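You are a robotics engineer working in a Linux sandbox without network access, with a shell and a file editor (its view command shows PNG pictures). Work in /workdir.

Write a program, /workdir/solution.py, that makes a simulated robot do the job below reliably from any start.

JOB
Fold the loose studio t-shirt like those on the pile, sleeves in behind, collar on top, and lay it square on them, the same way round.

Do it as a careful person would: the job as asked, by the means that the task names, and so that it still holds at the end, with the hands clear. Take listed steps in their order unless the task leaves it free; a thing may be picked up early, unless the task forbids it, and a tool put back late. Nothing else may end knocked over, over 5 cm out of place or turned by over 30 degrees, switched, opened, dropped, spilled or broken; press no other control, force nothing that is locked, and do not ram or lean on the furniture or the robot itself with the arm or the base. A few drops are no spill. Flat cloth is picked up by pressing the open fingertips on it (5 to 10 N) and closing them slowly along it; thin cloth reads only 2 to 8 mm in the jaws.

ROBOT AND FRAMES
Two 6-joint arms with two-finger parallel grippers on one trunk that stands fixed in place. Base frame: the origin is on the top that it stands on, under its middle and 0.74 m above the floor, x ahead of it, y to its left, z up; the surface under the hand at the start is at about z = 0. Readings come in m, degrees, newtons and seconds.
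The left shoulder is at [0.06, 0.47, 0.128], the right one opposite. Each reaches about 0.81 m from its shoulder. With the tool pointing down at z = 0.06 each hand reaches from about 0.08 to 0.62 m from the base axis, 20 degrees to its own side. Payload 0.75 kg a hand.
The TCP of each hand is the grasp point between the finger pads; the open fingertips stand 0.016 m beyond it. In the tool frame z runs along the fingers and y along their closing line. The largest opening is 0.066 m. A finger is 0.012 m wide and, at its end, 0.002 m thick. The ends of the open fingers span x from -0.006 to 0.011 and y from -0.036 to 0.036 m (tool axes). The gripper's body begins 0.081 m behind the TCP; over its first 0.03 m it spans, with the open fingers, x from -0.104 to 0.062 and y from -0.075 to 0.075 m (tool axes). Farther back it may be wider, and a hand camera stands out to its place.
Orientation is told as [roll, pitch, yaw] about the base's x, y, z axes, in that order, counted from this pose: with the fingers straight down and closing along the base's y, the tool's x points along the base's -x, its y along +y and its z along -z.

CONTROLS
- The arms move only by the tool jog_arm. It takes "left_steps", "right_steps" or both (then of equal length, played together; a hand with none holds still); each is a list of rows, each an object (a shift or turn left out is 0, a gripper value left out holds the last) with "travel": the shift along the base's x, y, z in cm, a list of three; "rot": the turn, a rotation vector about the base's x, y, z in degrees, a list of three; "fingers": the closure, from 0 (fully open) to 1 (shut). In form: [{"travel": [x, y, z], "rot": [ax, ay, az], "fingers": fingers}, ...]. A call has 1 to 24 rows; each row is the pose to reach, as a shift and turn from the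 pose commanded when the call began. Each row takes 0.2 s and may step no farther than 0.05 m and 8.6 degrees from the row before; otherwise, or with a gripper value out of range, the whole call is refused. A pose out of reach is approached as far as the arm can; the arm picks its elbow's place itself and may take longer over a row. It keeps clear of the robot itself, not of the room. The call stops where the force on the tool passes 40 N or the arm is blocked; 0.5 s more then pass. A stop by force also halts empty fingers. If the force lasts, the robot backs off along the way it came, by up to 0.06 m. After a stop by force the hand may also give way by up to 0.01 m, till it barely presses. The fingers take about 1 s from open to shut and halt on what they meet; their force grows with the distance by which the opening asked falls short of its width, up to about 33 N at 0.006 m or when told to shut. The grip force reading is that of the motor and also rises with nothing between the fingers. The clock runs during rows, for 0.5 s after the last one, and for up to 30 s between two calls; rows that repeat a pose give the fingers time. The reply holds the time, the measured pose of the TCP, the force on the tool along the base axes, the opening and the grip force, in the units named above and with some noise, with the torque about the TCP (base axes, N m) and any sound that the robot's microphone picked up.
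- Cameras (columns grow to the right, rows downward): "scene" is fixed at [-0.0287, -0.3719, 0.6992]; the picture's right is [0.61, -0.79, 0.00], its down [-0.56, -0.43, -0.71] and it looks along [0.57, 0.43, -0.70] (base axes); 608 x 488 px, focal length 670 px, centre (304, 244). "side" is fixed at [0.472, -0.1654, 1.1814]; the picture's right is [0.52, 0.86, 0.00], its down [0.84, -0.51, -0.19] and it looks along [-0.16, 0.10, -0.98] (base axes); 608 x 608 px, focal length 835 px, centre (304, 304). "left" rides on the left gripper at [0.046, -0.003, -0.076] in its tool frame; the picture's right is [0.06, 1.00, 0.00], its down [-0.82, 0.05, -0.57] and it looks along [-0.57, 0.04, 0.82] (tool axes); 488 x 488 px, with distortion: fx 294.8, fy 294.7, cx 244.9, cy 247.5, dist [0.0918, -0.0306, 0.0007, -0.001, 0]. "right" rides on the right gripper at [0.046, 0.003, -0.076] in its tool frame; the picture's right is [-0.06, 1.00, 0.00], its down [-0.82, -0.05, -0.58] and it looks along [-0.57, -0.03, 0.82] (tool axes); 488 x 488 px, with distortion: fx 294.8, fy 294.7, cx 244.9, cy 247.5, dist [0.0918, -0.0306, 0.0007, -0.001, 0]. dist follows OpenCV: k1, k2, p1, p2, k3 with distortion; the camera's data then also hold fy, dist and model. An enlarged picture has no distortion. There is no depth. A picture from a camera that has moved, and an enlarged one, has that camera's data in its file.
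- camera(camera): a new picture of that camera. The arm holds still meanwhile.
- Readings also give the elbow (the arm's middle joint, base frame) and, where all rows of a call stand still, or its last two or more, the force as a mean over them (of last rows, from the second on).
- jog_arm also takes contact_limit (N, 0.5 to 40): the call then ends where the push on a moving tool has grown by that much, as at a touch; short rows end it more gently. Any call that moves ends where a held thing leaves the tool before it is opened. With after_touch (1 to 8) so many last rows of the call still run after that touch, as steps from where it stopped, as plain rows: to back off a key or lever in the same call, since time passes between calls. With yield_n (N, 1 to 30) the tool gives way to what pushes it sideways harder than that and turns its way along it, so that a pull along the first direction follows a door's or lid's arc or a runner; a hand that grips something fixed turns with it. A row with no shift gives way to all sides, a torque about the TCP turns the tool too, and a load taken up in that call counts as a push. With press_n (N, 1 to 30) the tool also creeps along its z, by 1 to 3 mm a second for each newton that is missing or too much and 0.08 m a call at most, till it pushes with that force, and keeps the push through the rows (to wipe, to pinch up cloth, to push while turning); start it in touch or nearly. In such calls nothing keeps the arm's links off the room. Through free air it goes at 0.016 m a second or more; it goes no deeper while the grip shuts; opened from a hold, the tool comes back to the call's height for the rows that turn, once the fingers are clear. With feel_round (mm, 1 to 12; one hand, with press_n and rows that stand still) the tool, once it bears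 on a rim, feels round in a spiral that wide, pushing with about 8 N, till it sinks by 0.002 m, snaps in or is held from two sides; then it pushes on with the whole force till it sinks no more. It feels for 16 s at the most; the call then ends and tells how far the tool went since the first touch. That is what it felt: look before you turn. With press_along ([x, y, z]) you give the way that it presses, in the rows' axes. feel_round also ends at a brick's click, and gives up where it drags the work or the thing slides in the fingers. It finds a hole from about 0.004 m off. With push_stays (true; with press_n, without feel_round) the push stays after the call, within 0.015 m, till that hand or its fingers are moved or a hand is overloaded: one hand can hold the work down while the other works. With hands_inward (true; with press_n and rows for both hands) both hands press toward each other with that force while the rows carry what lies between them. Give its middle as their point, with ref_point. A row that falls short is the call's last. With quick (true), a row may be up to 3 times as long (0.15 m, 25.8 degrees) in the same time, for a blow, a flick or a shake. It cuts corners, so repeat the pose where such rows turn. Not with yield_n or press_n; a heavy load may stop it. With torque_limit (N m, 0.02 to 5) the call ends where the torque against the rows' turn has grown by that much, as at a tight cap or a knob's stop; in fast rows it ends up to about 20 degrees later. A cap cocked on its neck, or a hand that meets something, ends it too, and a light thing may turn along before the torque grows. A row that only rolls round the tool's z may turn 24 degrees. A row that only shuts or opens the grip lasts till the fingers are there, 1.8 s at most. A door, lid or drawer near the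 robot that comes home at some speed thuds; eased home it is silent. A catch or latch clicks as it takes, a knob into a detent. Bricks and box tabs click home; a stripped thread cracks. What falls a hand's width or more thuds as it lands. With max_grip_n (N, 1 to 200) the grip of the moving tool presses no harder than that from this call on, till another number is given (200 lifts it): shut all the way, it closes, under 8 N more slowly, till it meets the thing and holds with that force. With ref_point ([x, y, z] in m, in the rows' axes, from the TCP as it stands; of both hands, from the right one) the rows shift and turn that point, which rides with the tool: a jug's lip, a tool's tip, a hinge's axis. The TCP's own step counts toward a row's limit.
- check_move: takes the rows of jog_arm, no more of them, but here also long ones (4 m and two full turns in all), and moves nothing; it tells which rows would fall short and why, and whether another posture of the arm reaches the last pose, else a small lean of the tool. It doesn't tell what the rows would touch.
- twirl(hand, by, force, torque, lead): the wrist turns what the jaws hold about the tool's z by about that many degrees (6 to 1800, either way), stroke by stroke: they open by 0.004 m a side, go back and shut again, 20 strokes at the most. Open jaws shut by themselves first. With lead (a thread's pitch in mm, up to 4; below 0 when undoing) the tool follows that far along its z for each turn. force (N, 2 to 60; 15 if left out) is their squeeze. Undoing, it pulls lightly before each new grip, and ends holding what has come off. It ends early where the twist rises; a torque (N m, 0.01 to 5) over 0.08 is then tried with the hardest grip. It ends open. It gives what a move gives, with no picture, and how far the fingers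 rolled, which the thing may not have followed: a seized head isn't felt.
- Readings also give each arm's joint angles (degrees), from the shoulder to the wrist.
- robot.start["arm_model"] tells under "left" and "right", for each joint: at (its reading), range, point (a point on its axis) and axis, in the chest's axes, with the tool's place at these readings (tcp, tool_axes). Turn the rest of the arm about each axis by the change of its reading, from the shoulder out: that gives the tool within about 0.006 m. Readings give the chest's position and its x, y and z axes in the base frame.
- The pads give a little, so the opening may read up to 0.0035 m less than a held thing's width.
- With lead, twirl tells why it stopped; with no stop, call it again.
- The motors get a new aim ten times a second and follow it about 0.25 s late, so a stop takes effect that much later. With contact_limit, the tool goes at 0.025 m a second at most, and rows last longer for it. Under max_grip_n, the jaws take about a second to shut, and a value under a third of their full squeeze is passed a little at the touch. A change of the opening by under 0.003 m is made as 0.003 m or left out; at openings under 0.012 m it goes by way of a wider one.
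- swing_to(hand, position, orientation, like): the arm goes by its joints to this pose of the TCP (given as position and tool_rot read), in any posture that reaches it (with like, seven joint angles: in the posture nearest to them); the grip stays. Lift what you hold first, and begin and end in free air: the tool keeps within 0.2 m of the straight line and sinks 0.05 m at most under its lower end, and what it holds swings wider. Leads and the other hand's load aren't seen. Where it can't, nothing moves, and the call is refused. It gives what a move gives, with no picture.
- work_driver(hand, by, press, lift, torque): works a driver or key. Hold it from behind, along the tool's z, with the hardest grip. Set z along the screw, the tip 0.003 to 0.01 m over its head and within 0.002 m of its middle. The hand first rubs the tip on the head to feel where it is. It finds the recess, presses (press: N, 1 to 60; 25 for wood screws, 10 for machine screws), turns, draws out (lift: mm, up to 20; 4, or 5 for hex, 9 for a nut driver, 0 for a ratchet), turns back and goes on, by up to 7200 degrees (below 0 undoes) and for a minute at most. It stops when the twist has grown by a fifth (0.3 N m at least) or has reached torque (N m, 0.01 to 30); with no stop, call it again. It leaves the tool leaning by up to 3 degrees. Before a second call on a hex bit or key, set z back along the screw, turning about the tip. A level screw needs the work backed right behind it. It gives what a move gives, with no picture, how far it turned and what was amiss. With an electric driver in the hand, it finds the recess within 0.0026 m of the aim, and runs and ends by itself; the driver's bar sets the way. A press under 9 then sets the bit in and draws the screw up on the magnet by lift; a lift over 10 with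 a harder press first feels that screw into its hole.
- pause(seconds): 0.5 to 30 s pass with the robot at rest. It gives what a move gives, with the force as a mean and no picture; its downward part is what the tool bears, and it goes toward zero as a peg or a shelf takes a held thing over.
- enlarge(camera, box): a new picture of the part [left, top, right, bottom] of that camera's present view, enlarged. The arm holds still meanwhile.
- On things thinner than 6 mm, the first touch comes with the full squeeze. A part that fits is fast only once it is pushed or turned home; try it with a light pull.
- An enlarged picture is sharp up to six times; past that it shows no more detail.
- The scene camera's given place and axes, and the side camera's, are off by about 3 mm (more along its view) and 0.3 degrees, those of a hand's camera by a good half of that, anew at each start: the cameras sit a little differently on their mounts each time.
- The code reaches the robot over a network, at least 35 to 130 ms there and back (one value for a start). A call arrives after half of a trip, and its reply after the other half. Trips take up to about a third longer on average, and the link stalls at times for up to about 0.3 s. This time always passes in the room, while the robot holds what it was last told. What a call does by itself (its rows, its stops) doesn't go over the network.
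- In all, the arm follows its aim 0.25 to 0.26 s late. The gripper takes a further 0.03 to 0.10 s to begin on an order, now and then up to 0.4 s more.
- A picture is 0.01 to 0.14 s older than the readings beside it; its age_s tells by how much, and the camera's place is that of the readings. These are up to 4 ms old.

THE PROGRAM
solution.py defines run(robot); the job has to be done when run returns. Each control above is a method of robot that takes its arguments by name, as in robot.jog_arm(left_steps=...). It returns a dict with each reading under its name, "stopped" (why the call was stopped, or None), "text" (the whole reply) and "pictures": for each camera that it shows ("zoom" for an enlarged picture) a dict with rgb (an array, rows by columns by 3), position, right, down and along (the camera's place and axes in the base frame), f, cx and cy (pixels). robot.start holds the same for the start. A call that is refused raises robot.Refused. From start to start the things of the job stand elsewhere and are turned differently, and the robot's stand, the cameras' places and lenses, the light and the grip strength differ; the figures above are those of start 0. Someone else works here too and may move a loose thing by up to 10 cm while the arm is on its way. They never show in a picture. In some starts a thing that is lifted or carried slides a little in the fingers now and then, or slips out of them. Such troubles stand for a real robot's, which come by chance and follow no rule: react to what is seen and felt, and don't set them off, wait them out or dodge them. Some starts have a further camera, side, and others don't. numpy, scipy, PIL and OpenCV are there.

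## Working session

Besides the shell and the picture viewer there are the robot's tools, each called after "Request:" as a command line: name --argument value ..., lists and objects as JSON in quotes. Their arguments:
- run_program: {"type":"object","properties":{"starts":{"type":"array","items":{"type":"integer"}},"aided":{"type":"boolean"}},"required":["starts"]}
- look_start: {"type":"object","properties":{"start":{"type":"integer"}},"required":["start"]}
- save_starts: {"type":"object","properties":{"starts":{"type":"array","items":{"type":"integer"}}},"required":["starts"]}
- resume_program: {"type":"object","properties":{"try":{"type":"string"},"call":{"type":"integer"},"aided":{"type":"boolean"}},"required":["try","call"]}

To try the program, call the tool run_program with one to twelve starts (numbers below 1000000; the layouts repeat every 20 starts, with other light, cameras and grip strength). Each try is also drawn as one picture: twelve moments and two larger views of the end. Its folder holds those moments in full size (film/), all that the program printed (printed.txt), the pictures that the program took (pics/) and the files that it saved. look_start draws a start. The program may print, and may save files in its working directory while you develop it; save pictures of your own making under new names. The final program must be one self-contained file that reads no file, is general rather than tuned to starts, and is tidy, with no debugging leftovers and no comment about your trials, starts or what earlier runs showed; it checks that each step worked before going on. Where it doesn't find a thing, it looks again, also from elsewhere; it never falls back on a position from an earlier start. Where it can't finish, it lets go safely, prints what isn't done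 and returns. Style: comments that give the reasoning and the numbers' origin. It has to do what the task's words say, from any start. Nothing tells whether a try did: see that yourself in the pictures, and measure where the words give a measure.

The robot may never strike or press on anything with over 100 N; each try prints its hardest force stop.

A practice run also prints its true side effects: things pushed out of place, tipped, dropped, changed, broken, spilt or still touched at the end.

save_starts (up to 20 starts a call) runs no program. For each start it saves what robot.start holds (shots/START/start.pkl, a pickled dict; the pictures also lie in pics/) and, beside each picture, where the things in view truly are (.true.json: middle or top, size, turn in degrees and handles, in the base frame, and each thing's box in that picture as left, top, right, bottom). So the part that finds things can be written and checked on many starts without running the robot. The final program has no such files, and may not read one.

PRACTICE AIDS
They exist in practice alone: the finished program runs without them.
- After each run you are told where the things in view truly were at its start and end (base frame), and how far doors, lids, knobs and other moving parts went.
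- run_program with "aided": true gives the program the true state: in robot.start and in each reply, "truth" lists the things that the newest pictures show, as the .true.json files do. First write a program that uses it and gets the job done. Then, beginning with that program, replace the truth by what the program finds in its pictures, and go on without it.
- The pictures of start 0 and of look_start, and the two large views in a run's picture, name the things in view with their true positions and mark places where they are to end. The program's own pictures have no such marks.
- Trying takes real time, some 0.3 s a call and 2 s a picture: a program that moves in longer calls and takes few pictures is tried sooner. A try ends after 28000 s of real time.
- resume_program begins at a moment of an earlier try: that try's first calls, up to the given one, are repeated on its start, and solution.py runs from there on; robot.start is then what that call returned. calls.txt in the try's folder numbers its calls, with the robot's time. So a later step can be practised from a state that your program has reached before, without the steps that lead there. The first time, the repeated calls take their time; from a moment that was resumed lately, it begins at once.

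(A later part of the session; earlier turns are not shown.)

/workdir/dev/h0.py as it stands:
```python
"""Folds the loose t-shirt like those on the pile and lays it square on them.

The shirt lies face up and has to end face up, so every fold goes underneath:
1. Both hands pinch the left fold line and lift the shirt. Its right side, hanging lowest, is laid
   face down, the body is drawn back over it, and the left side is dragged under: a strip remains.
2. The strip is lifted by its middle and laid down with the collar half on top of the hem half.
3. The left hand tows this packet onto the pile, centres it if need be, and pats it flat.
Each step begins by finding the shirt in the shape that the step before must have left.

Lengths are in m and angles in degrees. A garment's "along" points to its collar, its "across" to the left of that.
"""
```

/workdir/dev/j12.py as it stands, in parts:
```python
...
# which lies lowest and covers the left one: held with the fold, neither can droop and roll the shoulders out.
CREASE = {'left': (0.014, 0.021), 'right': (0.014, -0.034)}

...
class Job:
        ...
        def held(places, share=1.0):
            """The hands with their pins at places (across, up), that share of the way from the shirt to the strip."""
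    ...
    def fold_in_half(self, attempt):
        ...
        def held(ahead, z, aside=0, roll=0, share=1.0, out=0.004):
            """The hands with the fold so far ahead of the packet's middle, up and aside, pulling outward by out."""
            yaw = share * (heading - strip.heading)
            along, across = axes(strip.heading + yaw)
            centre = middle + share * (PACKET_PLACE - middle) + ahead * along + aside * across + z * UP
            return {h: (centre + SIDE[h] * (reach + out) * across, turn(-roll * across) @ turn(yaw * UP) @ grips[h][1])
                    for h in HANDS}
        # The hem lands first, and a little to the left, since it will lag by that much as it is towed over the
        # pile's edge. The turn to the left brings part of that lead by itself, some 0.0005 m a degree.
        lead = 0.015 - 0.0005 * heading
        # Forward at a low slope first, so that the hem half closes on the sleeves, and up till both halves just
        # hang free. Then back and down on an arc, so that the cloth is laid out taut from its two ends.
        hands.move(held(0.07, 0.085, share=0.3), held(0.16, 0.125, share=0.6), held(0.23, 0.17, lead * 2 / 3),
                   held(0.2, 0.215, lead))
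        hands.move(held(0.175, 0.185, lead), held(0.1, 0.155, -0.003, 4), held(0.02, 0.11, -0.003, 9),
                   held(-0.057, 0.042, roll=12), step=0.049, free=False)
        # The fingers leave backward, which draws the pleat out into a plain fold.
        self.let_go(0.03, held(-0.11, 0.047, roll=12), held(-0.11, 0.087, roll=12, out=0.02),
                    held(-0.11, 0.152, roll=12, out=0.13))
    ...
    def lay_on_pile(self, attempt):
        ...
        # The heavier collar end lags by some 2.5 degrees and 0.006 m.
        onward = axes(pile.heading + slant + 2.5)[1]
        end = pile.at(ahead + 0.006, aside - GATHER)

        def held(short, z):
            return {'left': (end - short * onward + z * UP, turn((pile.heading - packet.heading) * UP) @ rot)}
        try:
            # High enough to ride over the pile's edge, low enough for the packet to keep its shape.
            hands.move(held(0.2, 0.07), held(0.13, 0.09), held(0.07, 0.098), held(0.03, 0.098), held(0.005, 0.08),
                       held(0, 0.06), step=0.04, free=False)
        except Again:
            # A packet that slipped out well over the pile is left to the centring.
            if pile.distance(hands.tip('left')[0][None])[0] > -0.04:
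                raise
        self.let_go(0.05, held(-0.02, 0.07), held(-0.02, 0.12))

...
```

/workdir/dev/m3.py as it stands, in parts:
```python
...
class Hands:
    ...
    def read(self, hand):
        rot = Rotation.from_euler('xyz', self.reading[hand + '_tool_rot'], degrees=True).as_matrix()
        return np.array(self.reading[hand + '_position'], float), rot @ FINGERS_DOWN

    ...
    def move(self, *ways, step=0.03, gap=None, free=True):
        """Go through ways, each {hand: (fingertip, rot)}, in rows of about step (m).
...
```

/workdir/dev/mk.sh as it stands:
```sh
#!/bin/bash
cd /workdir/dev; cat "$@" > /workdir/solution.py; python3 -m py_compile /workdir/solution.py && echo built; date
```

```bash
cd /workdir/dev; cat tz.py; cat dbg1.py; cat sh2.py | head -60; cat ../runs/080_start6152/calls.txt | tail -60 | cut -c1-220
```

```text
import re,glob,numpy as np
ints=lambda s:np.array(re.findall(r'-?\d+',s),int)
R=[]
for f in sorted(glob.glob('/workdir/runs/*_start*/log.txt')):
    L=open(f).read().split('\n'); iP=[i for i,l in enumerate(L) if l.startswith('P ') or l.startswith('packet')]
    if not iP: continue
    M=L[iP[-1]:]; ip=[i for i,l in enumerate(M) if l.startswith('pinch')]
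    if not ip: continue
    note=any('NOTE' in l for l in M[:ip[0]]); T=[l for l in M[ip[0]:] if l.startswith('t=')][:4]
    mv=[l for l in M if 'truly moved' in l]
    if len(T)<4 or not mv: continue
    try: e=[ints(l.split('err=[')[1].split(']')[0])[2] for l in T]; m=ints(mv[0].split('truly moved')[1].split(']')[0])
    except Exception: continue
    R.append((f.split('/')[3],note,e,m))
for r in R:
    if r[1] or abs(r[3]).max()>2: print(*r)
A=np.array([r[2] for r in R if not r[1]]); print(len(R),'no note',A.mean(0).round(1),A.std(0).round(1),A.min(0))


# ===== practice only =====
import pickle, time
np.set_printoptions(precision=4, suppress=True, linewidth=200)
LOG = open('log.txt', 'w'); DUMP = []; TR = {}
def log(*a): print(*a, file=LOG, flush=True)
def say(*a): print(*a); log(*a)
def mm(*a): return np.round(1000 * np.hstack(a)).astype(int)
def wrapm(cls, name, after):
    f = getattr(cls, name)
    def g(self, *a, **k):
        r = f(self, *a, **k); after(self, r, *a, **k); return r
    setattr(cls, name, g)
def _send(b, r, rows, **o):
    n = [l for l in b.reading['text'].split('\n') if not l.startswith(('left_', 'right_', 'chest', 'clock', 'left joints', 'right joints', 'stops so far', 'hardest press', 'stopped in'))]
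    if b.reading['stopped'] or (n and not o): say('NOTE %.1f' % b.reading['clock'], str(b.reading['stopped'])[:80], str(n)[:150])
def _move(b, r, *ways, **k):
    log('t=%.1f' % b.reading['clock'], *[f"{h} {mm(p)} err={mm(b.tip(h)[0] - p)} w={b.width(h)} q={b.angles(h).round()}" for h, (p, _) in ways[-1].items()])
def _view(e, v, camera, reply):
    for t in reply.get('truth', []):
        if 'own_corners' in t: TR['shirt'] = t
        elif t.get('size', [0])[0] == 0.18 and t['centre'][2] > 0.02: TR['pile'] = t
    import sys
    f = sys._getframe(); tag = None
    while f and not tag:
        n = f.f_code.co_name
        if n in ('find_shirt', 'find_pile', 'take', 'stack_outline'): tag = {'stack_outline': 'inspect'}.get(n, n)
        if n == 'find_fold': tag = 'strip' if f.f_locals['laid'].shape is STRIP else 'packet'
        f = f.f_back
    DUMP.append(dict(tag=tag, camera=camera, angles=v.angles, clock=e.hands.reading['clock'], error=dict(e.error), truth=reply.get('truth'), pic={k: x for k, x in reply['pictures'][camera].items() if k != 'rgb'}))
    pickle.dump(DUMP, open('dump.pkl', 'wb'))
def tpile():
    t = TR['pile']; return Piece(PILE, [*t['centre'][:2], (t['yaw'] + 180) % 180 - 90, 0.199, 0.18])
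def rel(p, q): return np.array([(np.array(q) - p.centre) @ p.along, (np.array(q) - p.centre) @ p.across])
def tshirt(p):
    if 'shirt' not in TR: return ''
    T = TR['shirt']; return 'top %d box %s own %s neck %s' % (1000 * T['top_z'], ''.join(str(mm(rel(p, q))) for q in T['corners']), ''.join(str(mm(rel(p, q))) for q in T['own_corners']), mm(rel(p, T['neck'])))
def desc(p): return '(%d %d) %.1f L %d W %d' % (*mm(p.centre[:2]), p.heading, *mm(p.length, p.width))
def dpile(p): return '' if 'pile' not in TR else 'err %s %.1f' % (mm(rel(tpile(), p.centre)), p.heading - tpile().heading)
wrapm(Hands, 'send', _send); wrapm(Hands, 'move', _move); wrapm(Eyes, 'view', _view)
wrapm(Hands, 'pinch', lambda b, r, g, *a: (say('pinch', *[b.width(h) for h in g]), log('   tips', *[mm(b.tip(h)[0] - g[h][0]) for h in g])))
_ag = Eyes.agreement
wrapm(Eyes, 'agreement', lambda e, r, v, p, *a, **k: log('agree %.2f' % r, [(x.camera, round(float(_ag(e, [x], p, *a)), 2)) for x in v]))
wrapm(Job, 'find_shirt', lambda j, r: log('shirt', desc(r), tshirt(r), *[j.hands.bias[h].round(1) for h in HANDS]))
wrapm(Job, 'find_pile', lambda j, r, s: (log('pile', desc(j.pile), dpile(j.pile)), TR.update(p0=j.pile, t0='pile' in TR and tpile())))
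wrapm(Job, 'find_fold', lambda j, r, *a: (say('S' if r[0].shape is STRIP else 'P', *mm(r[0].length, r[0].width)), log('   ', desc(r[0]), tshirt(r[0]))))
def _inspect(j, r, *a):
    say('seen', mm(r[:, 0].min(), r[:, 0].max(), r[:, 1].max(), r[:, 1].min()))
    if 'pile' in TR and TR.get('t0'):
        log('    pile', dpile(j.pile), 'truly moved', mm(rel(TR['t0'], tpile().centre)), '%.0f' % (tpile().heading - TR['t0'].heading), 'in true pile frame:', tshirt(tpile()))
wrapm(Job, 'stack_outline', _inspect)
wrapm(Arm, 'grip', lambda a, r, tip, heading: log('grip', mm(tip), round(r[0] - heading), r[1]))
LAY = np.array([(0.431, -0.164), (0.427, -0.1), (0.302, -0.11), (0.431, -0.099), (0.379, -0.144), (0.42, -0.084), (0.32, -0.099), (0.412, -0.194), (0.369, -0.095), (0.426, -0.149), (0.42, -0.146), (0.427, -0.15), (0.37, -0.194), (0.398, -0.153), (0.392, -0.082), (0.349, -0.095), (0.35, -0.132), (0.423, -0.089), (0.457, -0.147), (0.433, -0.141)])
def layout(robot):
    T = [t for t in robot.start.get('truth', []) if 'own_corners' in t]
    return int(np.argmin(np.linalg.norm(LAY - T[0]['centre'][:2], axis=1))) if T else -1
def vary(k): pass
_run = run
def run(robot):
    import traceback
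    try: import os, re; vary(int((re.findall(r'start(\d+)', os.getcwd()) or [0])[0])); _run(robot)
    except Exception: t = traceback.format_exc(); log(t); print('CRASH', t[-250:])
# sh2.py RUNS: neck and hem corners (across) in strip, packet and on the pile; hem minus neck along
import re,sys,glob,numpy as np
ints=lambda s:np.array(re.findall(r'-?\d+',s),int)
A=[]
for run in sys.argv[1:]:
  for f in sorted(glob.glob(f'/workdir/runs/{run}_start*/log.txt')):
    L=open(f).read().split('\n'); st=int(f.split('start')[1].split('/')[0]); F=[l for l in L if 'in true pile frame' in l]
    try: iP=[i for i,l in enumerate(L) if l.startswith('P ')][0]; iS=[i for i,l in enumerate(L) if l.startswith('S ')][-1]
    except IndexError: continue
    m=lambda l:ints(l.split('own')[1]).reshape(5,2); s,p=m(L[iS+1]),m(L[iP+1]); e=m(F[-1]) if F else p*0
    seen=ints([l for l in L if l.startswith('seen')][-1]) if F else np.zeros(4)
    r=[st,ints(L[iS])[1],s[0,1]-s[4,1],s[1,1]-s[4,1],s[2,1]-s[4,1],s[3,1]-s[4,1],*ints(L[iP]),p[0,1]-p[4,1],p[1,1]-p[4,1],p[2,1]-p[4,1],p[3,1]-p[4,1],p[:2,0].mean()-p[4,0],e[0,1]-e[4,1],e[1,1]-e[4,1],e[2,1]-e[4,1],e[3,1]-e[4,1],e[:2,0].mean()-e[4,0],*e[4],*seen]
    A.append(r); print(run,*['%4.0f'%a for a in r])
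print('      st |S W  hL   hR   cR   cL |P  L    W   hL   hR   cR   cL  h-n |E hL   hR   cR   cL  h-n neck x y | back front left right'); A=np.array(A); print('   ',*['%4.0f'%a for a in A.mean(0)]); print('   ',*['%4.0f'%a for a in A.std(0)])
48 78.6 s jog_arm
49 78.7 s camera
50 78.9 s camera
51 80.6 s jog_arm
52 80.7 s camera
53 83.5 s jog_arm
54 85.1 s jog_arm
55 85.2 s camera
56 86.2 s jog_arm
57 87.2 s jog_arm
58 88.8 s jog_arm
59 94.2 s jog_arm
60 95.0 s jog_arm
61 96.0 s jog_arm
62 99.5 s jog_arm
63 102.4 s jog_arm
64 103.4 s jog_arm
65 104.4 s jog_arm
66 105.5 s jog_arm
67 106.9 s jog_arm
68 110.2 s jog_arm
69 110.4 s camera
70 110.5 s camera
71 112.4 s jog_arm
72 112.5 s camera
73 117.3 s jog_arm
74 117.4 s camera
75 119.9 s jog_arm
76 121.1 s jog_arm
77 121.3 s camera
78 122.2 s jog_arm
79 123.0 s jog_arm
80 124.6 s jog_arm
81 128.0 s jog_arm
82 129.4 s jog_arm
83 130.4 s jog_arm
84 132.9 s jog_arm
85 134.1 s jog_arm
86 135.1 s jog_arm
87 136.1 s jog_arm
88 138.2 s jog_arm
89 138.3 s camera
90 140.3 s jog_arm
91 141.3 s jog_arm
92 142.1 s jog_arm
93 142.9 s jog_arm
94 144.6 s jog_arm
95 154.4 s jog_arm
96 155.2 s jog_arm
97 156.2 s jog_arm
98 157.4 s jog_arm
99 158.8 s jog_arm
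100 159.7 s jog_arm
101 160.7 s jog_arm
102 161.7 s jog_arm
103 167.2 s jog_arm
104 172.3 s jog_arm
105 174.5 s jog_arm
106 174.6 s camera
107 176.8 s jog_arm
```

```bash
cd /workdir/dev; python3 tz.py; tail -48 ../runs/080_start6152/log.txt | cut -c1-230
```

```text
017_start200 False [np.int64(-2), np.int64(1), np.int64(-7), np.int64(2)] [ 0 16]
020_start223 False [np.int64(-4), np.int64(-5), np.int64(2), np.int64(1)] [-2 21]
020_start235 False [np.int64(-3), np.int64(-3), np.int64(-1), np.int64(-1)] [-2 27]
020_start238 False [np.int64(-3), np.int64(-6), np.int64(1), np.int64(1)] [-2 21]
021_start245 True [np.int64(-2), np.int64(9), np.int64(-7), np.int64(-2)] [0 0]
023_start290 True [np.int64(3), np.int64(1), np.int64(3), np.int64(2)] [0 0]
024_start306 True [np.int64(6), np.int64(2), np.int64(6), np.int64(-5)] [0 0]
024_start310 False [np.int64(-9), np.int64(-10), np.int64(2), np.int64(0)] [ 0 -5]
024_start312 True [np.int64(5), np.int64(8), np.int64(-5), np.int64(0)] [0 0]
025_start347 True [np.int64(5), np.int64(0), np.int64(3), np.int64(2)] [0 0]
027_start402 True [np.int64(13), np.int64(-9), np.int64(-7), np.int64(-10)] [0 0]
027_start406 True [np.int64(9), np.int64(-2), np.int64(-3), np.int64(-1)] [0 0]
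028_start430 True [np.int64(18), np.int64(-10), np.int64(-12), np.int64(-15)] [ 0 -5]
028_start453 True [np.int64(11), np.int64(-5), np.int64(-6), np.int64(-9)] [-35  49]
031_start1112 True [np.int64(4), np.int64(0), np.int64(0), np.int64(-2)] [0 0]
031_start1122 True [np.int64(12), np.int64(-9), np.int64(-7), np.int64(-9)] [0 0]
031_start1129 True [np.int64(7), np.int64(-1), np.int64(0), np.int64(0)] [0 0]
032_start1202 True [np.int64(14), np.int64(-10), np.int64(-9), np.int64(-10)] [0 0]
032_start1212 True [np.int64(19), np.int64(-11), np.int64(-13), np.int64(-14)] [-1 -3]
032_start1214 True [np.int64(12), np.int64(-9), np.int64(-7), np.int64(-10)] [0 0]
033_start1305 True [np.int64(12), np.int64(-4), np.int64(-6), np.int64(-10)] [0 0]
033_start1322 True [np.int64(10), np.int64(-6), np.int64(-8), np.int64(-9)] [0 0]
036_start1405 True [np.int64(3), np.int64(1), np.int64(-4), np.int64(-4)] [0 0]
036_start1406 True [np.int64(15), np.int64(0), np.int64(0), np.int64(-3)] [0 0]
036_start1407 True [np.int64(4), np.int64(3), np.int64(2), np.int64(4)] [0 0]
036_start1408 True [np.int64(12), np.int64(-7), np.int64(-3), np.int64(-5)] [0 0]
037_start1501 True [np.int64(9), np.int64(-5), np.int64(-6), np.int64(-8)] [0 0]
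040_start1501 True [np.int64(13), np.int64(-6), np.int64(-6), np.int64(-7)] [0 0]
040_start1502 True [np.int64(15), np.int64(-9), np.int64(-9), np.int64(-10)] [0 0]
040_start1608 True [np.int64(15), np.int64(-12), np.int64(-8), np.int64(-12)] [0 0]
040_start1622 True [np.int64(10), np.int64(-4), np.int64(-4), np.int64(-7)] [0 0]
058_start1712 True [np.int64(10), np.int64(-6), np.int64(-5), np.int64(-7)] [0 0]
058_start1713 True [np.int64(10), np.int64(-4), np.int64(-3), np.int64(-6)] [0 0]
058_start1722 True [np.int64(13), np.int64(-9), np.int64(-11), np.int64(-10)] [0 0]
067_start6000 True [np.int64(17), np.int64(-8), np.int64(-10), np.int64(-12)] [0 0]
075_start6020 True [np.int64(14), np.int64(-9), np.int64(-8), np.int64(-12)] [0 0]
075_start6030 True [np.int64(18), np.int64(-8), np.int64(-8), np.int64(-11)] [0 0]
075_start6130 True [np.int64(10), np.int64(-2), np.int64(-3), np.int64(-4)] [0 0]
076_start6044 True [np.int64(14), np.int64(-7), np.int64(-9), np.int64(-8)] [0 0]
076_start6054 True [np.int64(13), np.int64(-3), np.int64(-6), np.int64(-9)] [-2  5]
080_start6146 True [np.int64(16), np.int64(-6), np.int64(-9), np.int64(-13)] [0 0]
080_start6147 True [np.int64(2), np.int64(6), np.int64(1), np.int64(4)] [0 0]
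080_start6150 True [np.int64(13), np.int64(-6), np.int64(-4), np.int64(-10)] [0 0]
080_start6152 True [np.int64(14), np.int64(-10), np.int64(-9), np.int64(-8)] [ 6 51]
240 no note [-4.1 -1.7 -2.  -2.1] [3.  3.5 3.  3.3] [-13 -13 -11 -13]
t=96.0 left [344 -46  46] err=[ 1  3 -5] w=0.0058 q=[ 54.  34.  79.  32.  43. -59.] right [343 -95  46] err=[ 1 -3 -4] w=0.0056 q=[ 42.  15. 111.  42.  37. -72.]
t=99.5 left [516  45 215] err=[ 0 -1 -2] w=0.0057 q=[ 37.  36.  43.  21.  70. -37.] right [536  -9 215] err=[ 1  0 -3] w=0.0054 q=[ 32.  42.  41.  45.  65. -91.]
t=102.4 left [277 -48  42] err=[0 1 2] w=0.0057 q=[ 71.  25.  97. -23.  23.  14.] right [ 296 -101   42] err=[-1  2  6] w=0.0054 q=[  45.   10.  118.   48.   37. -101.]
t=104.4 left [227 -66  47] err=[-1  3 -1] w=0.0297 q=[ 78.  25.  96. -29.  27.  25.] right [ 246 -119   47] err=[0 0 5] w=0.0304 q=[  48.    2.  129.   50.   33. -100.]
t=105.5 left [221 -51  87] err=[-2  2 -1] w=0.0297 q=[ 79.  19.  96. -25.  34.  19.] right [ 252 -134   87] err=[-1 -1  4] w=0.0304 q=[ 46.  -5. 127.  42.  40. -93.]
t=106.9 left [184  53 152] err=[0 1 3] w=0.0297 q=[ 82.  -5. 114. -24.  39.  20.] right [ 289 -238  152] err=[-4  0  5] w=0.0304 q=[ 25. -14. 122.  35.  67. -96.]
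t=110.2 left [286  46 277] err=[-1  1 -4] w=0.0657 q=[62. 19. 53.  2. 96. -3.] right [ 300 -330  220] err=[ 0 -1  0] w=0.066 q=[ 29. -13. 103.   2.  94.  -9.]
t=112.4 left [320 240 220] err=[-1  0  3] w=0.0657 q=[42. -2. 91.  2. 90. -7.] right [ 290 -129  286] err=[ 1 -1 -1] w=0.066 q=[ 55.   8.  66.   2. 100.   2.]
agree 1.00 [('right', 1.0)]
P 189 168
    (340 -56) 15.1 L 189 W 168 top 36 box [84 90][-85  73][-85 -88][ 74 -93] own [93 54][90 -9][18 39][ 30 -48] neck [91 -8]
t=117.3 left [265 220 320] err=[-2  1  0] w=0.0657 q=[ 42.  -2.  73.  16. 111.  81.] right [ 300 -330  220] err=[-2  1  4] w=0.066 q=[ 30. -14. 102.   2.  95.  -8.]
agree 0.99 [('left', 0.99)]
pile (253 213) 30.5 L 187 W 173 err [-9  6] -0.5
t=119.9 left [336   1 186] err=[ 2 -2 -1] w=0.0657 q=[59. 35. 44.  2. 91. 72.]
t=121.1 left [336   1  81] err=[ 1 -1  3] w=0.0657 q=[59. 37. 60.  2. 76. 72.]
agree 0.98 [('scene', 0.98)]
agree 0.87 [('scene', 0.87)]
t=122.2 left [336   1  46] err=[ 0  0 -1] w=0.0657 q=[59. 38. 65.  2. 70. 72.]
t=123.0 left [336   1  18] err=[0 1 0] w=0.0657 q=[59. 39. 68.  2. 66. 72.]
NOTE 128.0 stopped in row 6 (left hand): the held thing left the tool; the commanded pose i []
pinch 0.0085
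   tips [ 0 -5  2]
t=130.4 left [336  -4  46] err=[ 2 -2 14] w=0.0083 q=[59. 40. 59.  3. 75. 71.]
t=132.9 left [248 254  60] err=[ -1   1 -10] w=0.0084 q=[ 48.  -9. 134.   3.  47.  75.]
t=135.1 left [240 273  70] err=[ 0  1 -9] w=0.0496 q=[ 47. -12. 134.   3.  53.  73.]
t=136.1 left [240 273 120] err=[ 0  3 -8] w=0.0496 q=[ 47. -12. 123.   2.  70.  74.]
t=138.2 left [101 195 333] err=[ 1  3 -4] w=0.0655 q=[ 93. -13.  83. -14. 109.  91.] right [ 300 -330  220] err=[ 1  1 -4] w=0.066 q=[ 29. -13. 104.   2.  93.  -8.]
seen [-93  90 137 -82]
    pile err [-15 -45] 0.5 truly moved [ 6 51] -1 in true pile frame: top 85 box [67 30][-89  27][ -94 -135][  65 -140] own [82  0][ 81 -86][  8 -13][ 24 -93] neck [ 82 -56]
grip [262 214  47] 0 0
t=140.3 left [262 214 187] err=[-5 -2  5] w=0.0655 q=[53. -4. 99.  0. 87. 81.]
t=141.3 left [262 214 122] err=[ 2 -1 -1] w=0.0655 q=[ 52.  -1. 109.   1.  74.  79.]
t=142.1 left [262 214  87] err=[1 1 0] w=0.0655 q=[ 52.   1. 114.   1.  67.  80.]
t=142.9 left [262 214  59] err=[1 0 0] w=0.0655 q=[ 52.   3. 117.   1.  61.  80.]
pinch 0.0069
   tips [ 0 -2  3]
t=156.2 left [263 212  87] err=[-1  2 -1] w=0.0065 q=[ 53.   2. 112.   0.  69.  81.]
t=157.4 left [271 199  60] err=[-1  0  0] w=0.0065 q=[ 53.   6. 112.   0.  63.  81.]
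t=159.7 left [282 181  70] err=[-1  2 -2] w=0.0496 q=[ 53.   9. 107.   0.  66.  81.]
t=160.7 left [282 181 127] err=[0 0 0] w=0.0496 q=[53.  6. 99.  0. 78. 81.]
grip [253 213  41] 0 0
t=161.7 left [267 268 141] err=[-2 -2  3] w=0.0496 q=[ 45. -12. 117.   1.  73.  73.]
t=172.3 left [308 199 101] err=[ 1  2 -3] w=0.0496 q=[ 48.   5. 106.   1.  67.  75.]
t=174.5 left [101 195 333] err=[ 4  4 -2] w=0.0657 q=[ 93. -13.  83. -15. 109.  90.] right [ 300 -330  220] err=[ 0 -1  0] w=0.066 q=[ 29. -13. 103.   2.  95.  -8.]
seen [-95  85 149 -71]
    pile err [-15 -59] 1.5 truly moved [ 7 64] -2 in true pile frame: top 81 box [70 29][-86  19][ -95 -138][  65 -143] own [83 -3][ 82 -88][  8 -15][  17 -103] neck [  74 -111]
t=176.8 left [320 240 220] err=[-6 -2  0] w=0.0657 q=[42. -3. 92.  2. 89. -6.] right [ 300 -330  220] err=[ 0 -1  1] w=0.066 q=[ 29. -13. 102.   2.  95.  -8.]
```

```bash
cd /workdir/dev; python3 sh2.py 075 076 080; for d in ../runs/080_start*; do echo $d $(grep -m1 '^pile' $d/log.txt | cut -c1-40) $(grep -A1 '^S ' $d/log.txt | tail -1 | cut -c1-30) $(grep -A1 '^P ' $d/log.txt | tail -1 | cut -c1-30); done; python3 hd3.py 075 076 080 | tail -50
```

```text
075 6020  156   26  -14   64  -52  192  170   49  -37   64  -39   22   39  -47   58  -35   24   76    8  -87  102   89  -92
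075 6022  157   33  -12   69  -38  191  172   64  -36   69  -24   18   40  -46   59  -27   15   81   -5  -91   90   82  -98
075 6027  165   23  -28   45  -52  185  185   64  -40   36  -38   15   66  -48   36  -34   17   84    1  -94  100   96  -90
075 6030  157   56  -13   73  -47  191  168   92  -16   82  -36   23   64  -43   74  -35   20   71  -12  -96   84   90  -92
075 6033  168   51  -19   48  -44  202  183   95  -40   45  -36   47   13  -66   37  -41   36   54    4  -92   95   90 -106
075 6035  165   47   -9   55  -39  189  188   70  -37   38  -15   22   61  -51   32  -14   24   75  -10 -100   91   77 -107
075 6120  152   52  -12   72  -47  182  170   82  -18   81  -37   10   57  -31   71  -38    5   83  -16  -97   85   81  -94
075 6122  165   37  -11   59  -35  182  181  134  -20   42  -21   16   53  -21   42  -20   12   74   -4  -97   94   99 -100
075 6127  157   23  -21   59  -57  185  173   41  -25   56  -29   21   31  -62   49  -23   12   76  -11 -101   96   82  -95
075 6130  156   37  -14   61  -48  182  171   86   12   82  -21    3   75   -7   74  -21    4   72    0  -97   75  101  -90
075 6133  164   39  -24   57  -45  190  188  135  -40   64  -29   24   37  -44   57  -28   24   67  -12  -92   89   80  -96
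075 6135  159   19  -11   54  -50  186  172   50  -27   54  -42    9   56  -24   58  -30   10   87  -19  -96   98   73  -98
076 6041  143   26   11   86  -48  191  161   65  -14   99  -33   14   47  -21   80  -33   17   74  -12  -94   91   78  -92
076 6043  152   19   -8   68  -59  186  157   41   -1   75  -42   16   32  -24   66  -41   19   79   -9  -95   90   83  -88
076 6044  154   19  -17   55  -65  192  164   44  -18   60  -58   21   28  -35   54  -56   20   77   -1  -86  100   89  -76
076 6045  153   30   -7   73  -55  195  162   49  -19   80  -39   24   40  -31   70  -36   20   75   -7  -92   91   84  -81
076 6046  165   23  -20   41  -47  189  183   64  -43   14  -24    8   46  -45   20   -9    6   92   -3  -97  105   88  -92
076 6048  155   16   -4   57  -48  190  173   22  -47   47  -47   24   14  -55   52  -33   22   71    4  -87   85   85 -100
076 6049  154   34   -4   51  -56  189  174   88    6   52  -40   12   86  -13   56  -33   12   81  -14  -93   94  105  -87
076 6051  153   31  -10   75  -54  191  160   60   -3   81  -48   20   50  -28   68  -44   18   76   -8  -90   97   84  -84
076 6052  154   20   -7   65  -50  189  168   48  -30   66  -36   24   36  -46   47  -38   20   80    3  -93   95   88  -83
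076 6054  155   22   -9   58  -53  193  173   50  -25   61  -33   26   32  -34   44  -32   24   78    6  -95   99   96  -80
076 6056  154   22  -10   64  -60  193  166   51  -10   68  -47   22   42  -16   64  -41   19   79   -8  -91   93   82  -82
076 6057  149   14   -5   57  -54  191  170   43  -37   57  -43   20   34  -42   56  -36   20   84   -6  -92   97   82 -102
080 6140  154   41   -1   78  -35  186  185   25  -88   70  -26    5   11  -90   66  -21    6   81   -3  -92   86  102 -104
080 6142  162   21   -9   41  -48  189  186   58  -33   19  -32   14   51  -38   20  -29   14   86   -1  -93  101   93  -98
080 6144  157   38    3   68  -46  184  172   94   -4   65  -38    9   99   -9   62  -35    8   79   -9  -87   90  109  -79
080 6146  154   22   -6   62  -55  184  171   43  -35   53  -46   20   17  -46   51  -41   17   88    6  -97   86   90  -86
080 6147  153   17  -18   59  -57  189  166   35  -31   57  -53   14   27  -73   49  -52    8   85    4  -94   93   82  -93
080 6149  156   44   -9   63  -57  192  170   61  -23   60  -51   20   55  -40   53  -48   19   73   -5  -93   97   81  -86
080 6150  154   34   -8   72  -46  187  166   38  -28   79  -37   16   32  -45   60  -43   16   78   -7  -96   86   88  -86
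080 6151  154   30   -4   76  -55  192  159   53   -2   83  -44   24   53  -15   70  -43   22   72  -15  -90   91   83  -84
080 6152  156   15   -3   49  -55  189  168   62   -1   47  -40    0  108   23   96    8    8   74 -111  -95   85  149  -71
080 6153  152   23   -1   76  -53  195  168   40   -9   77  -44   24   32  -18   72  -40   26   68  -12  -90   92   81  -91
080 6156  151   18   -2   66  -47  184  169   92   -8   67  -38   14   99  -26   62  -33   12   79   -8  -89   88   90  -87
080 6159  154   23   -9   70  -56  194  157   31  -15   76  -49   30   13  -30   61  -50   24   75    4  -91  101   77  -92
      st |S W  hL   hR   cR   cL |P  L    W   hL   hR   cR   cL  h-n |E hL   hR   cR   cL  h-n neck x y | back front left right
    6092  156   29  -10   62  -50  189  171   62  -23   62  -38   18   47  -36   57  -33   17   77   -8  -93   93   89  -91
      51    5   11    8   11    7    4    9   26   18   18   10    8   24   20   16   12    7    7   19    4    6   13    8
../runs/080_start6140 pile (220 236) -21.1 L 187 W 173 err [-9 (329 -65) -1.2 L 384 W 154 (339 -57) 4.1 L 186 W 185
../runs/080_start6142 pile (304 335) -20.7 L 186 W 173 err [-5 (334 -63) -0.4 L 386 W 162 (335 -54) -2.1 L 189 W 186
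../runs/080_start6144 pile (161 164) 20.9 L 186 W 172 err [-6 (328 -60) 1.1 L 381 W 157 (335 -58) 15.3 L 184 W 172
../runs/080_start6146 pile (151 271) 7.5 L 184 W 173 err [3 6] (331 -66) 0.3 L 382 W 154 (333 -56) 5.0 L 184 W 171
../runs/080_start6147 pile (419 237) -2.7 L 187 W 174 err [ 0 (334 -66) -0.2 L 389 W 153 (339 -54) -2.6 L 189 W 166
../runs/080_start6149 pile (362 259) 4.9 L 187 W 174 err [-9 - (328 -63) -0.5 L 385 W 156 (337 -55) 4.3 L 192 W 170
../runs/080_start6150 pile (229 255) 36.0 L 187 W 173 err [-10 (330 -56) -1.6 L 385 W 154 (334 -52) 22.2 L 187 W 166
../runs/080_start6151 pile (324 230) 25.7 L 187 W 173 err [-1 (333 -67) -1.6 L 387 W 154 (338 -51) 20.6 L 192 W 159
../runs/080_start6152 pile (254 212) 30.6 L 189 W 174 err [-9 (331 -63) -2.5 L 383 W 156 (340 -56) 15.1 L 189 W 168
../runs/080_start6153 pile (217 241) -23.6 L 188 W 174 err [-5 (336 -58) -1.8 L 389 W 152 (340 -48) 2.5 L 195 W 168
../runs/080_start6156 pile (324 287) 22.3 L 185 W 172 err [-1 (329 -64) -0.4 L 384 W 151 (343 -53) 17.0 L 184 W 169
../runs/080_start6159 pile (297 265) 5.7 L 186 W 173 err [-2 (332 -63) -1.8 L 387 W 154 (349 -56) 4.5 L 194 W 157
  run    st    SW   shL   shR   scR   scL sneck    wL    wR    dz    dx  note   PhL   PhR   PcR   PcL    PW
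   76  6043   152    19    -8    68   -59     0    67    70    -7    -4     0    41    -1    75   -42   157
   80  6159   154    17   -15    64   -62    -6    72    77     0     0     0    31   -15    76   -49   157
   80  6151   154    21   -13    67   -64    -9    78    76    -7     2     0    53    -2    83   -44   159
   76  6051   153    28   -13    72   -57    -3    87    70     0     0     0    60    -3    81   -48   160
   76  6041   143    16     1    76   -58   -10    87    67    -8     0     0    65   -14    99   -33   161
   76  6045   153    27   -10    70   -58    -3    75    65    -1     0     0    49   -19    80   -39   162
   76  6044   154    19   -17    55   -65     0    73    70     2     4     0    44   -18    60   -58   164
   76  6056   154    20   -12    62   -62    -2    74    67     1    -3     0    51   -10    68   -47   166
   80  6150   154    22   -20    60   -58   -12    72    65     2     4     0    38   -28    79   -37   166
   80  6147   153    20   -15    62   -54     3    70    70     2    -3     0    35   -31    57   -53   166
   76  6052   154    16   -11    61   -54    -4    67    84     0    -3     0    48   -30    66   -36   168
   75  6030   157    48   -21    65   -55    -8    72    70     7     0     0    92   -16    82   -36   168
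   80  6152   156    13    -5    47   -57    -2    58    58     1    -1     0    62    -1    47   -40   168
   80  6153   152    17    -7    70   -59    -6    76    68    -4    -1     0    40    -9    77   -44   168
   80  6156   151    13    -7    61   -52    -5    67    65    -6    -2     0    92    -8    67   -38   169
   80  6149   156    38   -15    57   -63    -6    68    61    -1     2     0    61   -23    60   -51   170
   76  6057   149    12    -7    55   -56    -2    70    59    -2     1     0    43   -37    57   -43   170
   75  6020   156    27   -13    65   -51     1    68    64    -5     0     0    49   -37    64   -39   170
   75  6120   152    50   -14    70   -49    -2    70    64    -1     1     0    82   -18    81   -37   170
   75  6130   156    36   -15    60   -49    -1    66    67     7     2     0    86    12    82   -21   171
   80  6146   154    18   -10    58   -59    -4    74    64    -2    -6     0    43   -35    53   -46   171
   80  6144   157    21   -14    51   -63   -17    63    71    -3    -1     0    94    -4    65   -38   172
   75  6135   159    18   -12    53   -51    -1    62    75    -5    -2     0    50   -27    54   -42   172
   75  6022   157    22   -23    58   -49   -11    82    72    -4    -3     0    64   -36    69   -24   172
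   76  6054   155    21   -10    57   -54    -1    71    66    -3     0     0    50   -25    61   -33   173
   75  6127   157    24   -20    60   -56     1    66    65    -3    -2     0    41   -25    56   -29   173
   76  6048   155    12    -8    53   -52    -4    63    59    -4    -4     0    22   -47    47   -47   173
   76  6049   154    33    -5    50   -57    -1    65    63     1     1     0    88     6    52   -40   174
   75  6122   165    31   -17    53   -41    -6    88    88    -4    -1     0   134   -20    42   -21   181
   76  6046   165    19   -24    37   -51    -4    77    84    -1    -4     0    64   -43    14   -24   183
   75  6033   168    46   -24    43   -49    -5    76    70    -5    -3     0    95   -40    45   -36   183
   75  6027   165    24   -27    46   -51     1    75    65     2     0     0    64   -40    36   -38   185
   80  6140   154    25   -17    62   -51   -16    66    52    -4    -1     0    25   -88    70   -26   185
   80  6142   162    17   -13    37   -52    -4    78    70    -8    -4     0    58   -33    19   -32   186
   75  6035   165    39   -17    47   -47    -8    77    62    -7    -7     0    70   -37    38   -15   188
   75  6133   164    39   -24    57   -45     0    66    64     0    -1     0   135   -40    64   -29   188
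PhL {'SW': 0.46, 'shL': 0.57, 'shR': -0.27, 'scR': -0.21, 'scL': 0.5, 'sneck': -0.04, 'wL': 0.15, 'wR': 0.25, 'dz': 0.1, 'dx': 0.05}
PhR {'SW': -0.32, 'shL': 0.01, 'shR': 0.41, 'scR': 0.29, 'scL': -0.41, 'sneck': 0.18, 'wL': 0.0, 'wR': 0.23, 'dz': 0.22, 'dx': 0.32}
PcR {'SW': -0.71, 'shL': 0.1, 'shR': 0.31, 'scR': 0.91, 'scL': -0.37, 'sneck': -0.24, 'wL': 0.06, 'wR': -0.13, 'dz': 0.15, 'dx': 0.48}
PcL {'SW': 0.46, 'shL': 0.31, 'shR': -0.32, 'scR': -0.28, 'scL': 0.71, 'sneck': -0.28, 'wL': 0.18, 'wR': 0.11, 'dz': -0.17, 'dx': -0.28}
PW {'SW': 0.77, 'shL': 0.31, 'shR': -0.51, 'scR': -0.71, 'scL': 0.7, 'sneck': -0.05, 'wL': -0.02, 'wR': -0.11, 'dz': -0.13, 'dx': -0.37}
```

```bash
cd /workdir/dev; python3 - <<'E'
s=open('j12.py').read()
a="""            hands.move(held(0.2, 0.07), held(0.13, 0.09), held(0.07, 0.098), held(0.03, 0.098), held(0.005, 0.08),
                       held(0, 0.06), step=0.04, free=False)
"""
b="""            # The halt lets the hand learn its miss anew: too low, the packet would push the pile along.
            hands.move(held(0.19, 0.072), step=0.04)
            hands.move(held(0.13, 0.09), held(0.07, 0.098), held(0.03, 0.098), held(0.005, 0.08), held(0, 0.06),
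                       step=0.04, free=False)
"""
assert a in s; s=s.replace(a,b)
a="""        # pile's edge. The turn to the left brings part of that lead by itself, some 0.0005 m a degree.
        lead = 0.015 - 0.0005 * heading
"""
b="""        # pile's edge. The turn to the left brings that lead by itself, some 0.001 m a degree.
        lead = 0.015 - 0.001 * heading
"""
assert a in s; s=s.replace(a,b)
a="'right': (0.014, -0.034)}"
assert a in s; s=s.replace(a,"'right': (0.014, -0.038)}")
open('j13.py','w').write(s)
E
./mk.sh h0.py m3.py p2.py j13.py dbg1.py; OMP_NUM_THREADS=1 timeout 500 python3 fake2.py $(seq 0 19) 2>&1 | tail -25 | cut -c1-200
```

```text
built
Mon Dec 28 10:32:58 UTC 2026
5 108
   6 trunk left 10 [0.063 0.139 0.268]
   6 joint left 110 [0.045 0.319 0.245] [113. -20. 114. -15. 118.  71.]
6 117
   drawn [-0.019  0.067] 7
7 127
8 113
   drawn [-0.012  0.038] 11
9 128
   drawn [-0.012  0.038] 9
10 130
   drawn [-0.013  0.038] 4
11 128
   drawn [-0.011  0.054] 6
12 128
   drawn [-0.011  0.038] 2
13 130
14 108
15 112
16 110
17 110
   drawn [-0.015  0.037] 4
18 127
   drawn [-0.014  0.038] 5
19 127
```

```bash
cd /workdir/dev; ./mk.sh h0.py m3.py p2.py j13.py; awk 'length>120' ../solution.py | wc -l; python3 -m pyflakes ../solution.py 2>&1 | head; cp ../solution.py cand_081.py; cat uv.py; tail -5 ends.txt; cat un.py; tail -3 un.txt
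```

```text
built
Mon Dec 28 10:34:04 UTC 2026
0
python3.13: No module named pyflakes
# uv.py RUN starts : last look of an unaided run; the arm's bias is fitted on earlier looks with the TRUE shirt and pile places
import sys, os, importlib.util
from common import *
open('/workdir/dev/_mp.py','w').write(open('/workdir/dev/m2.py').read()+open('/workdir/dev/p2.py').read())
spec=importlib.util.spec_from_file_location('sol','/workdir/dev/_mp.py'); S=importlib.util.module_from_spec(spec); spec.loader.exec_module(S)
pre=sys.argv[1]; starts=sys.argv[2].split(','); n=int(os.environ.get('N',400)); half=0.15; per=int(os.environ.get('PER',4))
NECK={}
if os.path.exists('ends.txt'):
    for l in open('ends.txt'):
        a=l.split()
        if a: NECK[a[0]]=np.array(a[1:],float).reshape(-1,2)
def one(s):
    d=f'/workdir/runs/{pre}_start{s}'; fs=sorted(glob.glob(d+'/pics/*.png'),key=lambda f:int(os.path.basename(f).split('_')[0]))
    st,sh,pls=load(int(s)%20); t=pls[-1]; pile=S.Piece(S.PILE,[*t['centre'][:2],(t['yaw']+180)%180-90,*S.PILE.size])
    o,u,_=frame(sh); shirt=S.Piece(S.FLAT,[*(o+0.1995*u),S.heading_of(u),*S.FLAT.size])
    class R: start=st
    H=S.Hands(R); E=S.Eyes(R,H); p0=st['pictures']['left']; tcp,rot=H.read('left'); A=np.array([p0[k] for k in ('right','down','along')]).T
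    mR=rot.T@A; mp=rot.T@(np.array(p0['position'])-tcp)
    def view(f):
        p=loadpic(f); r=np.array([p[k] for k in ('right','down','along')]).T@mR.T; c=p['position']-r@mp; q=H.angles('left')
        for w in S.between({0:(tcp,rot)},{0:(c,r)},0.02): q=H.arm['left'].follow(q,*w[0])
        return S.View('left',p,q)
    sc=[i for i,f in enumerate(fs) if 'scene' in f]; early=[f for f in fs[:sc[2]] if 'left' in f]
    bare=[f for f in fs[sc[-2]:sc[-1]] if 'left' in f][-1:]; last=[f for f in fs if 'left' in f][-1]
    V=[view(f) for f in early+bare]; E.aim(V[1],shirt)
    E.fit(V,[shirt,pile],cameras=['left'],doubt=(2e-4,2e-4,0.05)); E.fit(V,[shirt,pile],cameras=['left'],doubt=(2e-4,2e-4,0.05))
    w=view(last); pl,fr=E.stand(w); p=loadpic(last); p.update(position=pl,right=fr[:,0],down=fr[:,1],along=fr[:,2])
    im=ortho(p,pile.centre[:2],pile.along[:2],pile.across[:2],(-half,half),(-half,half),2*half/n,0.055)[:n,:n,::-1].copy()
    im=np.clip(im*(225/np.percentile(im,90)),0,255).astype(np.uint8)
    px=lambda a,b:(int(n/2-b*n/2/half),int(n/2-a*n/2/half))
    cv2.rectangle(im,px(0.0995,0.09),px(-0.0995,-0.09),(0,200,0),1); cv2.rectangle(im,px(0.1245,0.115),px(-0.1245,-0.115),(0,0,255),1)
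    txt=''
    if s in NECK:
        q=pile.local(np.c_[NECK[s],np.zeros(len(NECK[s]))]); cv2.circle(im,px(*q[1]),4,(0,255,255),2); txt='true middle, neck %s'%np.round(1000*q).astype(int).tolist()
    to=pile.local(pl[None])[0]; to=0.03*to/np.linalg.norm(to); cv2.arrowedLine(im,(35,n-35),(int(35-to[1]*900),int(n-35-to[0]*900)),(0,0,255),1)
    cv2.putText(im,f'{s} tilt {np.degrees(np.arccos(S.unit(pl-pile.at(0,0,0.055))[2])):.0f}',(4,16),0,0.55,(0,0,255),1)
    o=E.outline([w],S.Piece(S.STACK,pile.values),rim=0.15)
    return im,f"{s} outline back/front/left/right {np.round(1000*np.array([o[:,0].min(),o[:,0].max(),o[:,1].max(),o[:,1].min()])).astype(int)} {txt}"
from multiprocessing import Pool
with Pool(4) as P: out=P.map(one,starts)
ims=[a for a,_ in out]; print('\n'.join(b for _,b in out))
while len(ims)%per: ims.append(ims[0]*0)
cv2.imwrite('/workdir/view/m.png',np.vstack([np.hstack(ims[i:i+per]) for i in range(0,len(ims),per)]))
815919 0.284 0.262 0.373 0.266
926017 0.3 0.309 0.388 0.301
137113 0.213 0.254 0.293 0.225
248220 0.227 0.245 0.308 0.203
359306 0.15 0.271 0.24 0.261
import numpy as np,sys
E={l.split()[0]:np.array(l.split()[1:],float).reshape(2,2) for l in open('ends.txt') if l.strip()}
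R=[]
for l in open(sys.argv[1] if len(sys.argv)>1 else 'un.txt'):
    a=l.split(); v=np.array(a[1:],float); h=v[0]+90; c=v[1:3]; M=np.array([[np.cos(np.radians(h)),np.sin(np.radians(h))],[-np.sin(np.radians(h)),np.cos(np.radians(h))]])
    P=1000*(np.vstack([v[3:].reshape(4,2),E[a[0]]])-c)@M.T
    R.append([int(a[0]),h,*1000*c,*P[:2,0],*P[:4,1],*P[4],*P[5],P[:2,1].mean()-P[5,1],P[0,1]-P[1,1]])
R=np.array(R); R=R[R[:,1].argsort()]
print('  start   head     px     py    hLx    hRx    hLy    hRy    cRy    cLy   midx   midy  neckx  necky  shear  open')
for r in R: print(*['%6.0f'%x for x in r])
print(*['%6.0f'%x for x in R.mean(0)]); print(*['%6.0f'%x for x in R.std(0)])
for k in range(4,R.shape[1]): print(k, np.round([np.corrcoef(R[:,j],R[:,k])[0,1] for j in (1,2,3)],2))
137113 -113 0.223 0.242 0.331 0.245 0.302 0.174 0.228 0.309 0.221 0.213
248220 -111 0.231 0.238 0.326 0.229 0.314 0.174 0.258 0.304 0.245 0.191
359306 -81 0.148 0.265 0.252 0.318 0.258 0.231 0.164 0.322 0.178 0.234
```

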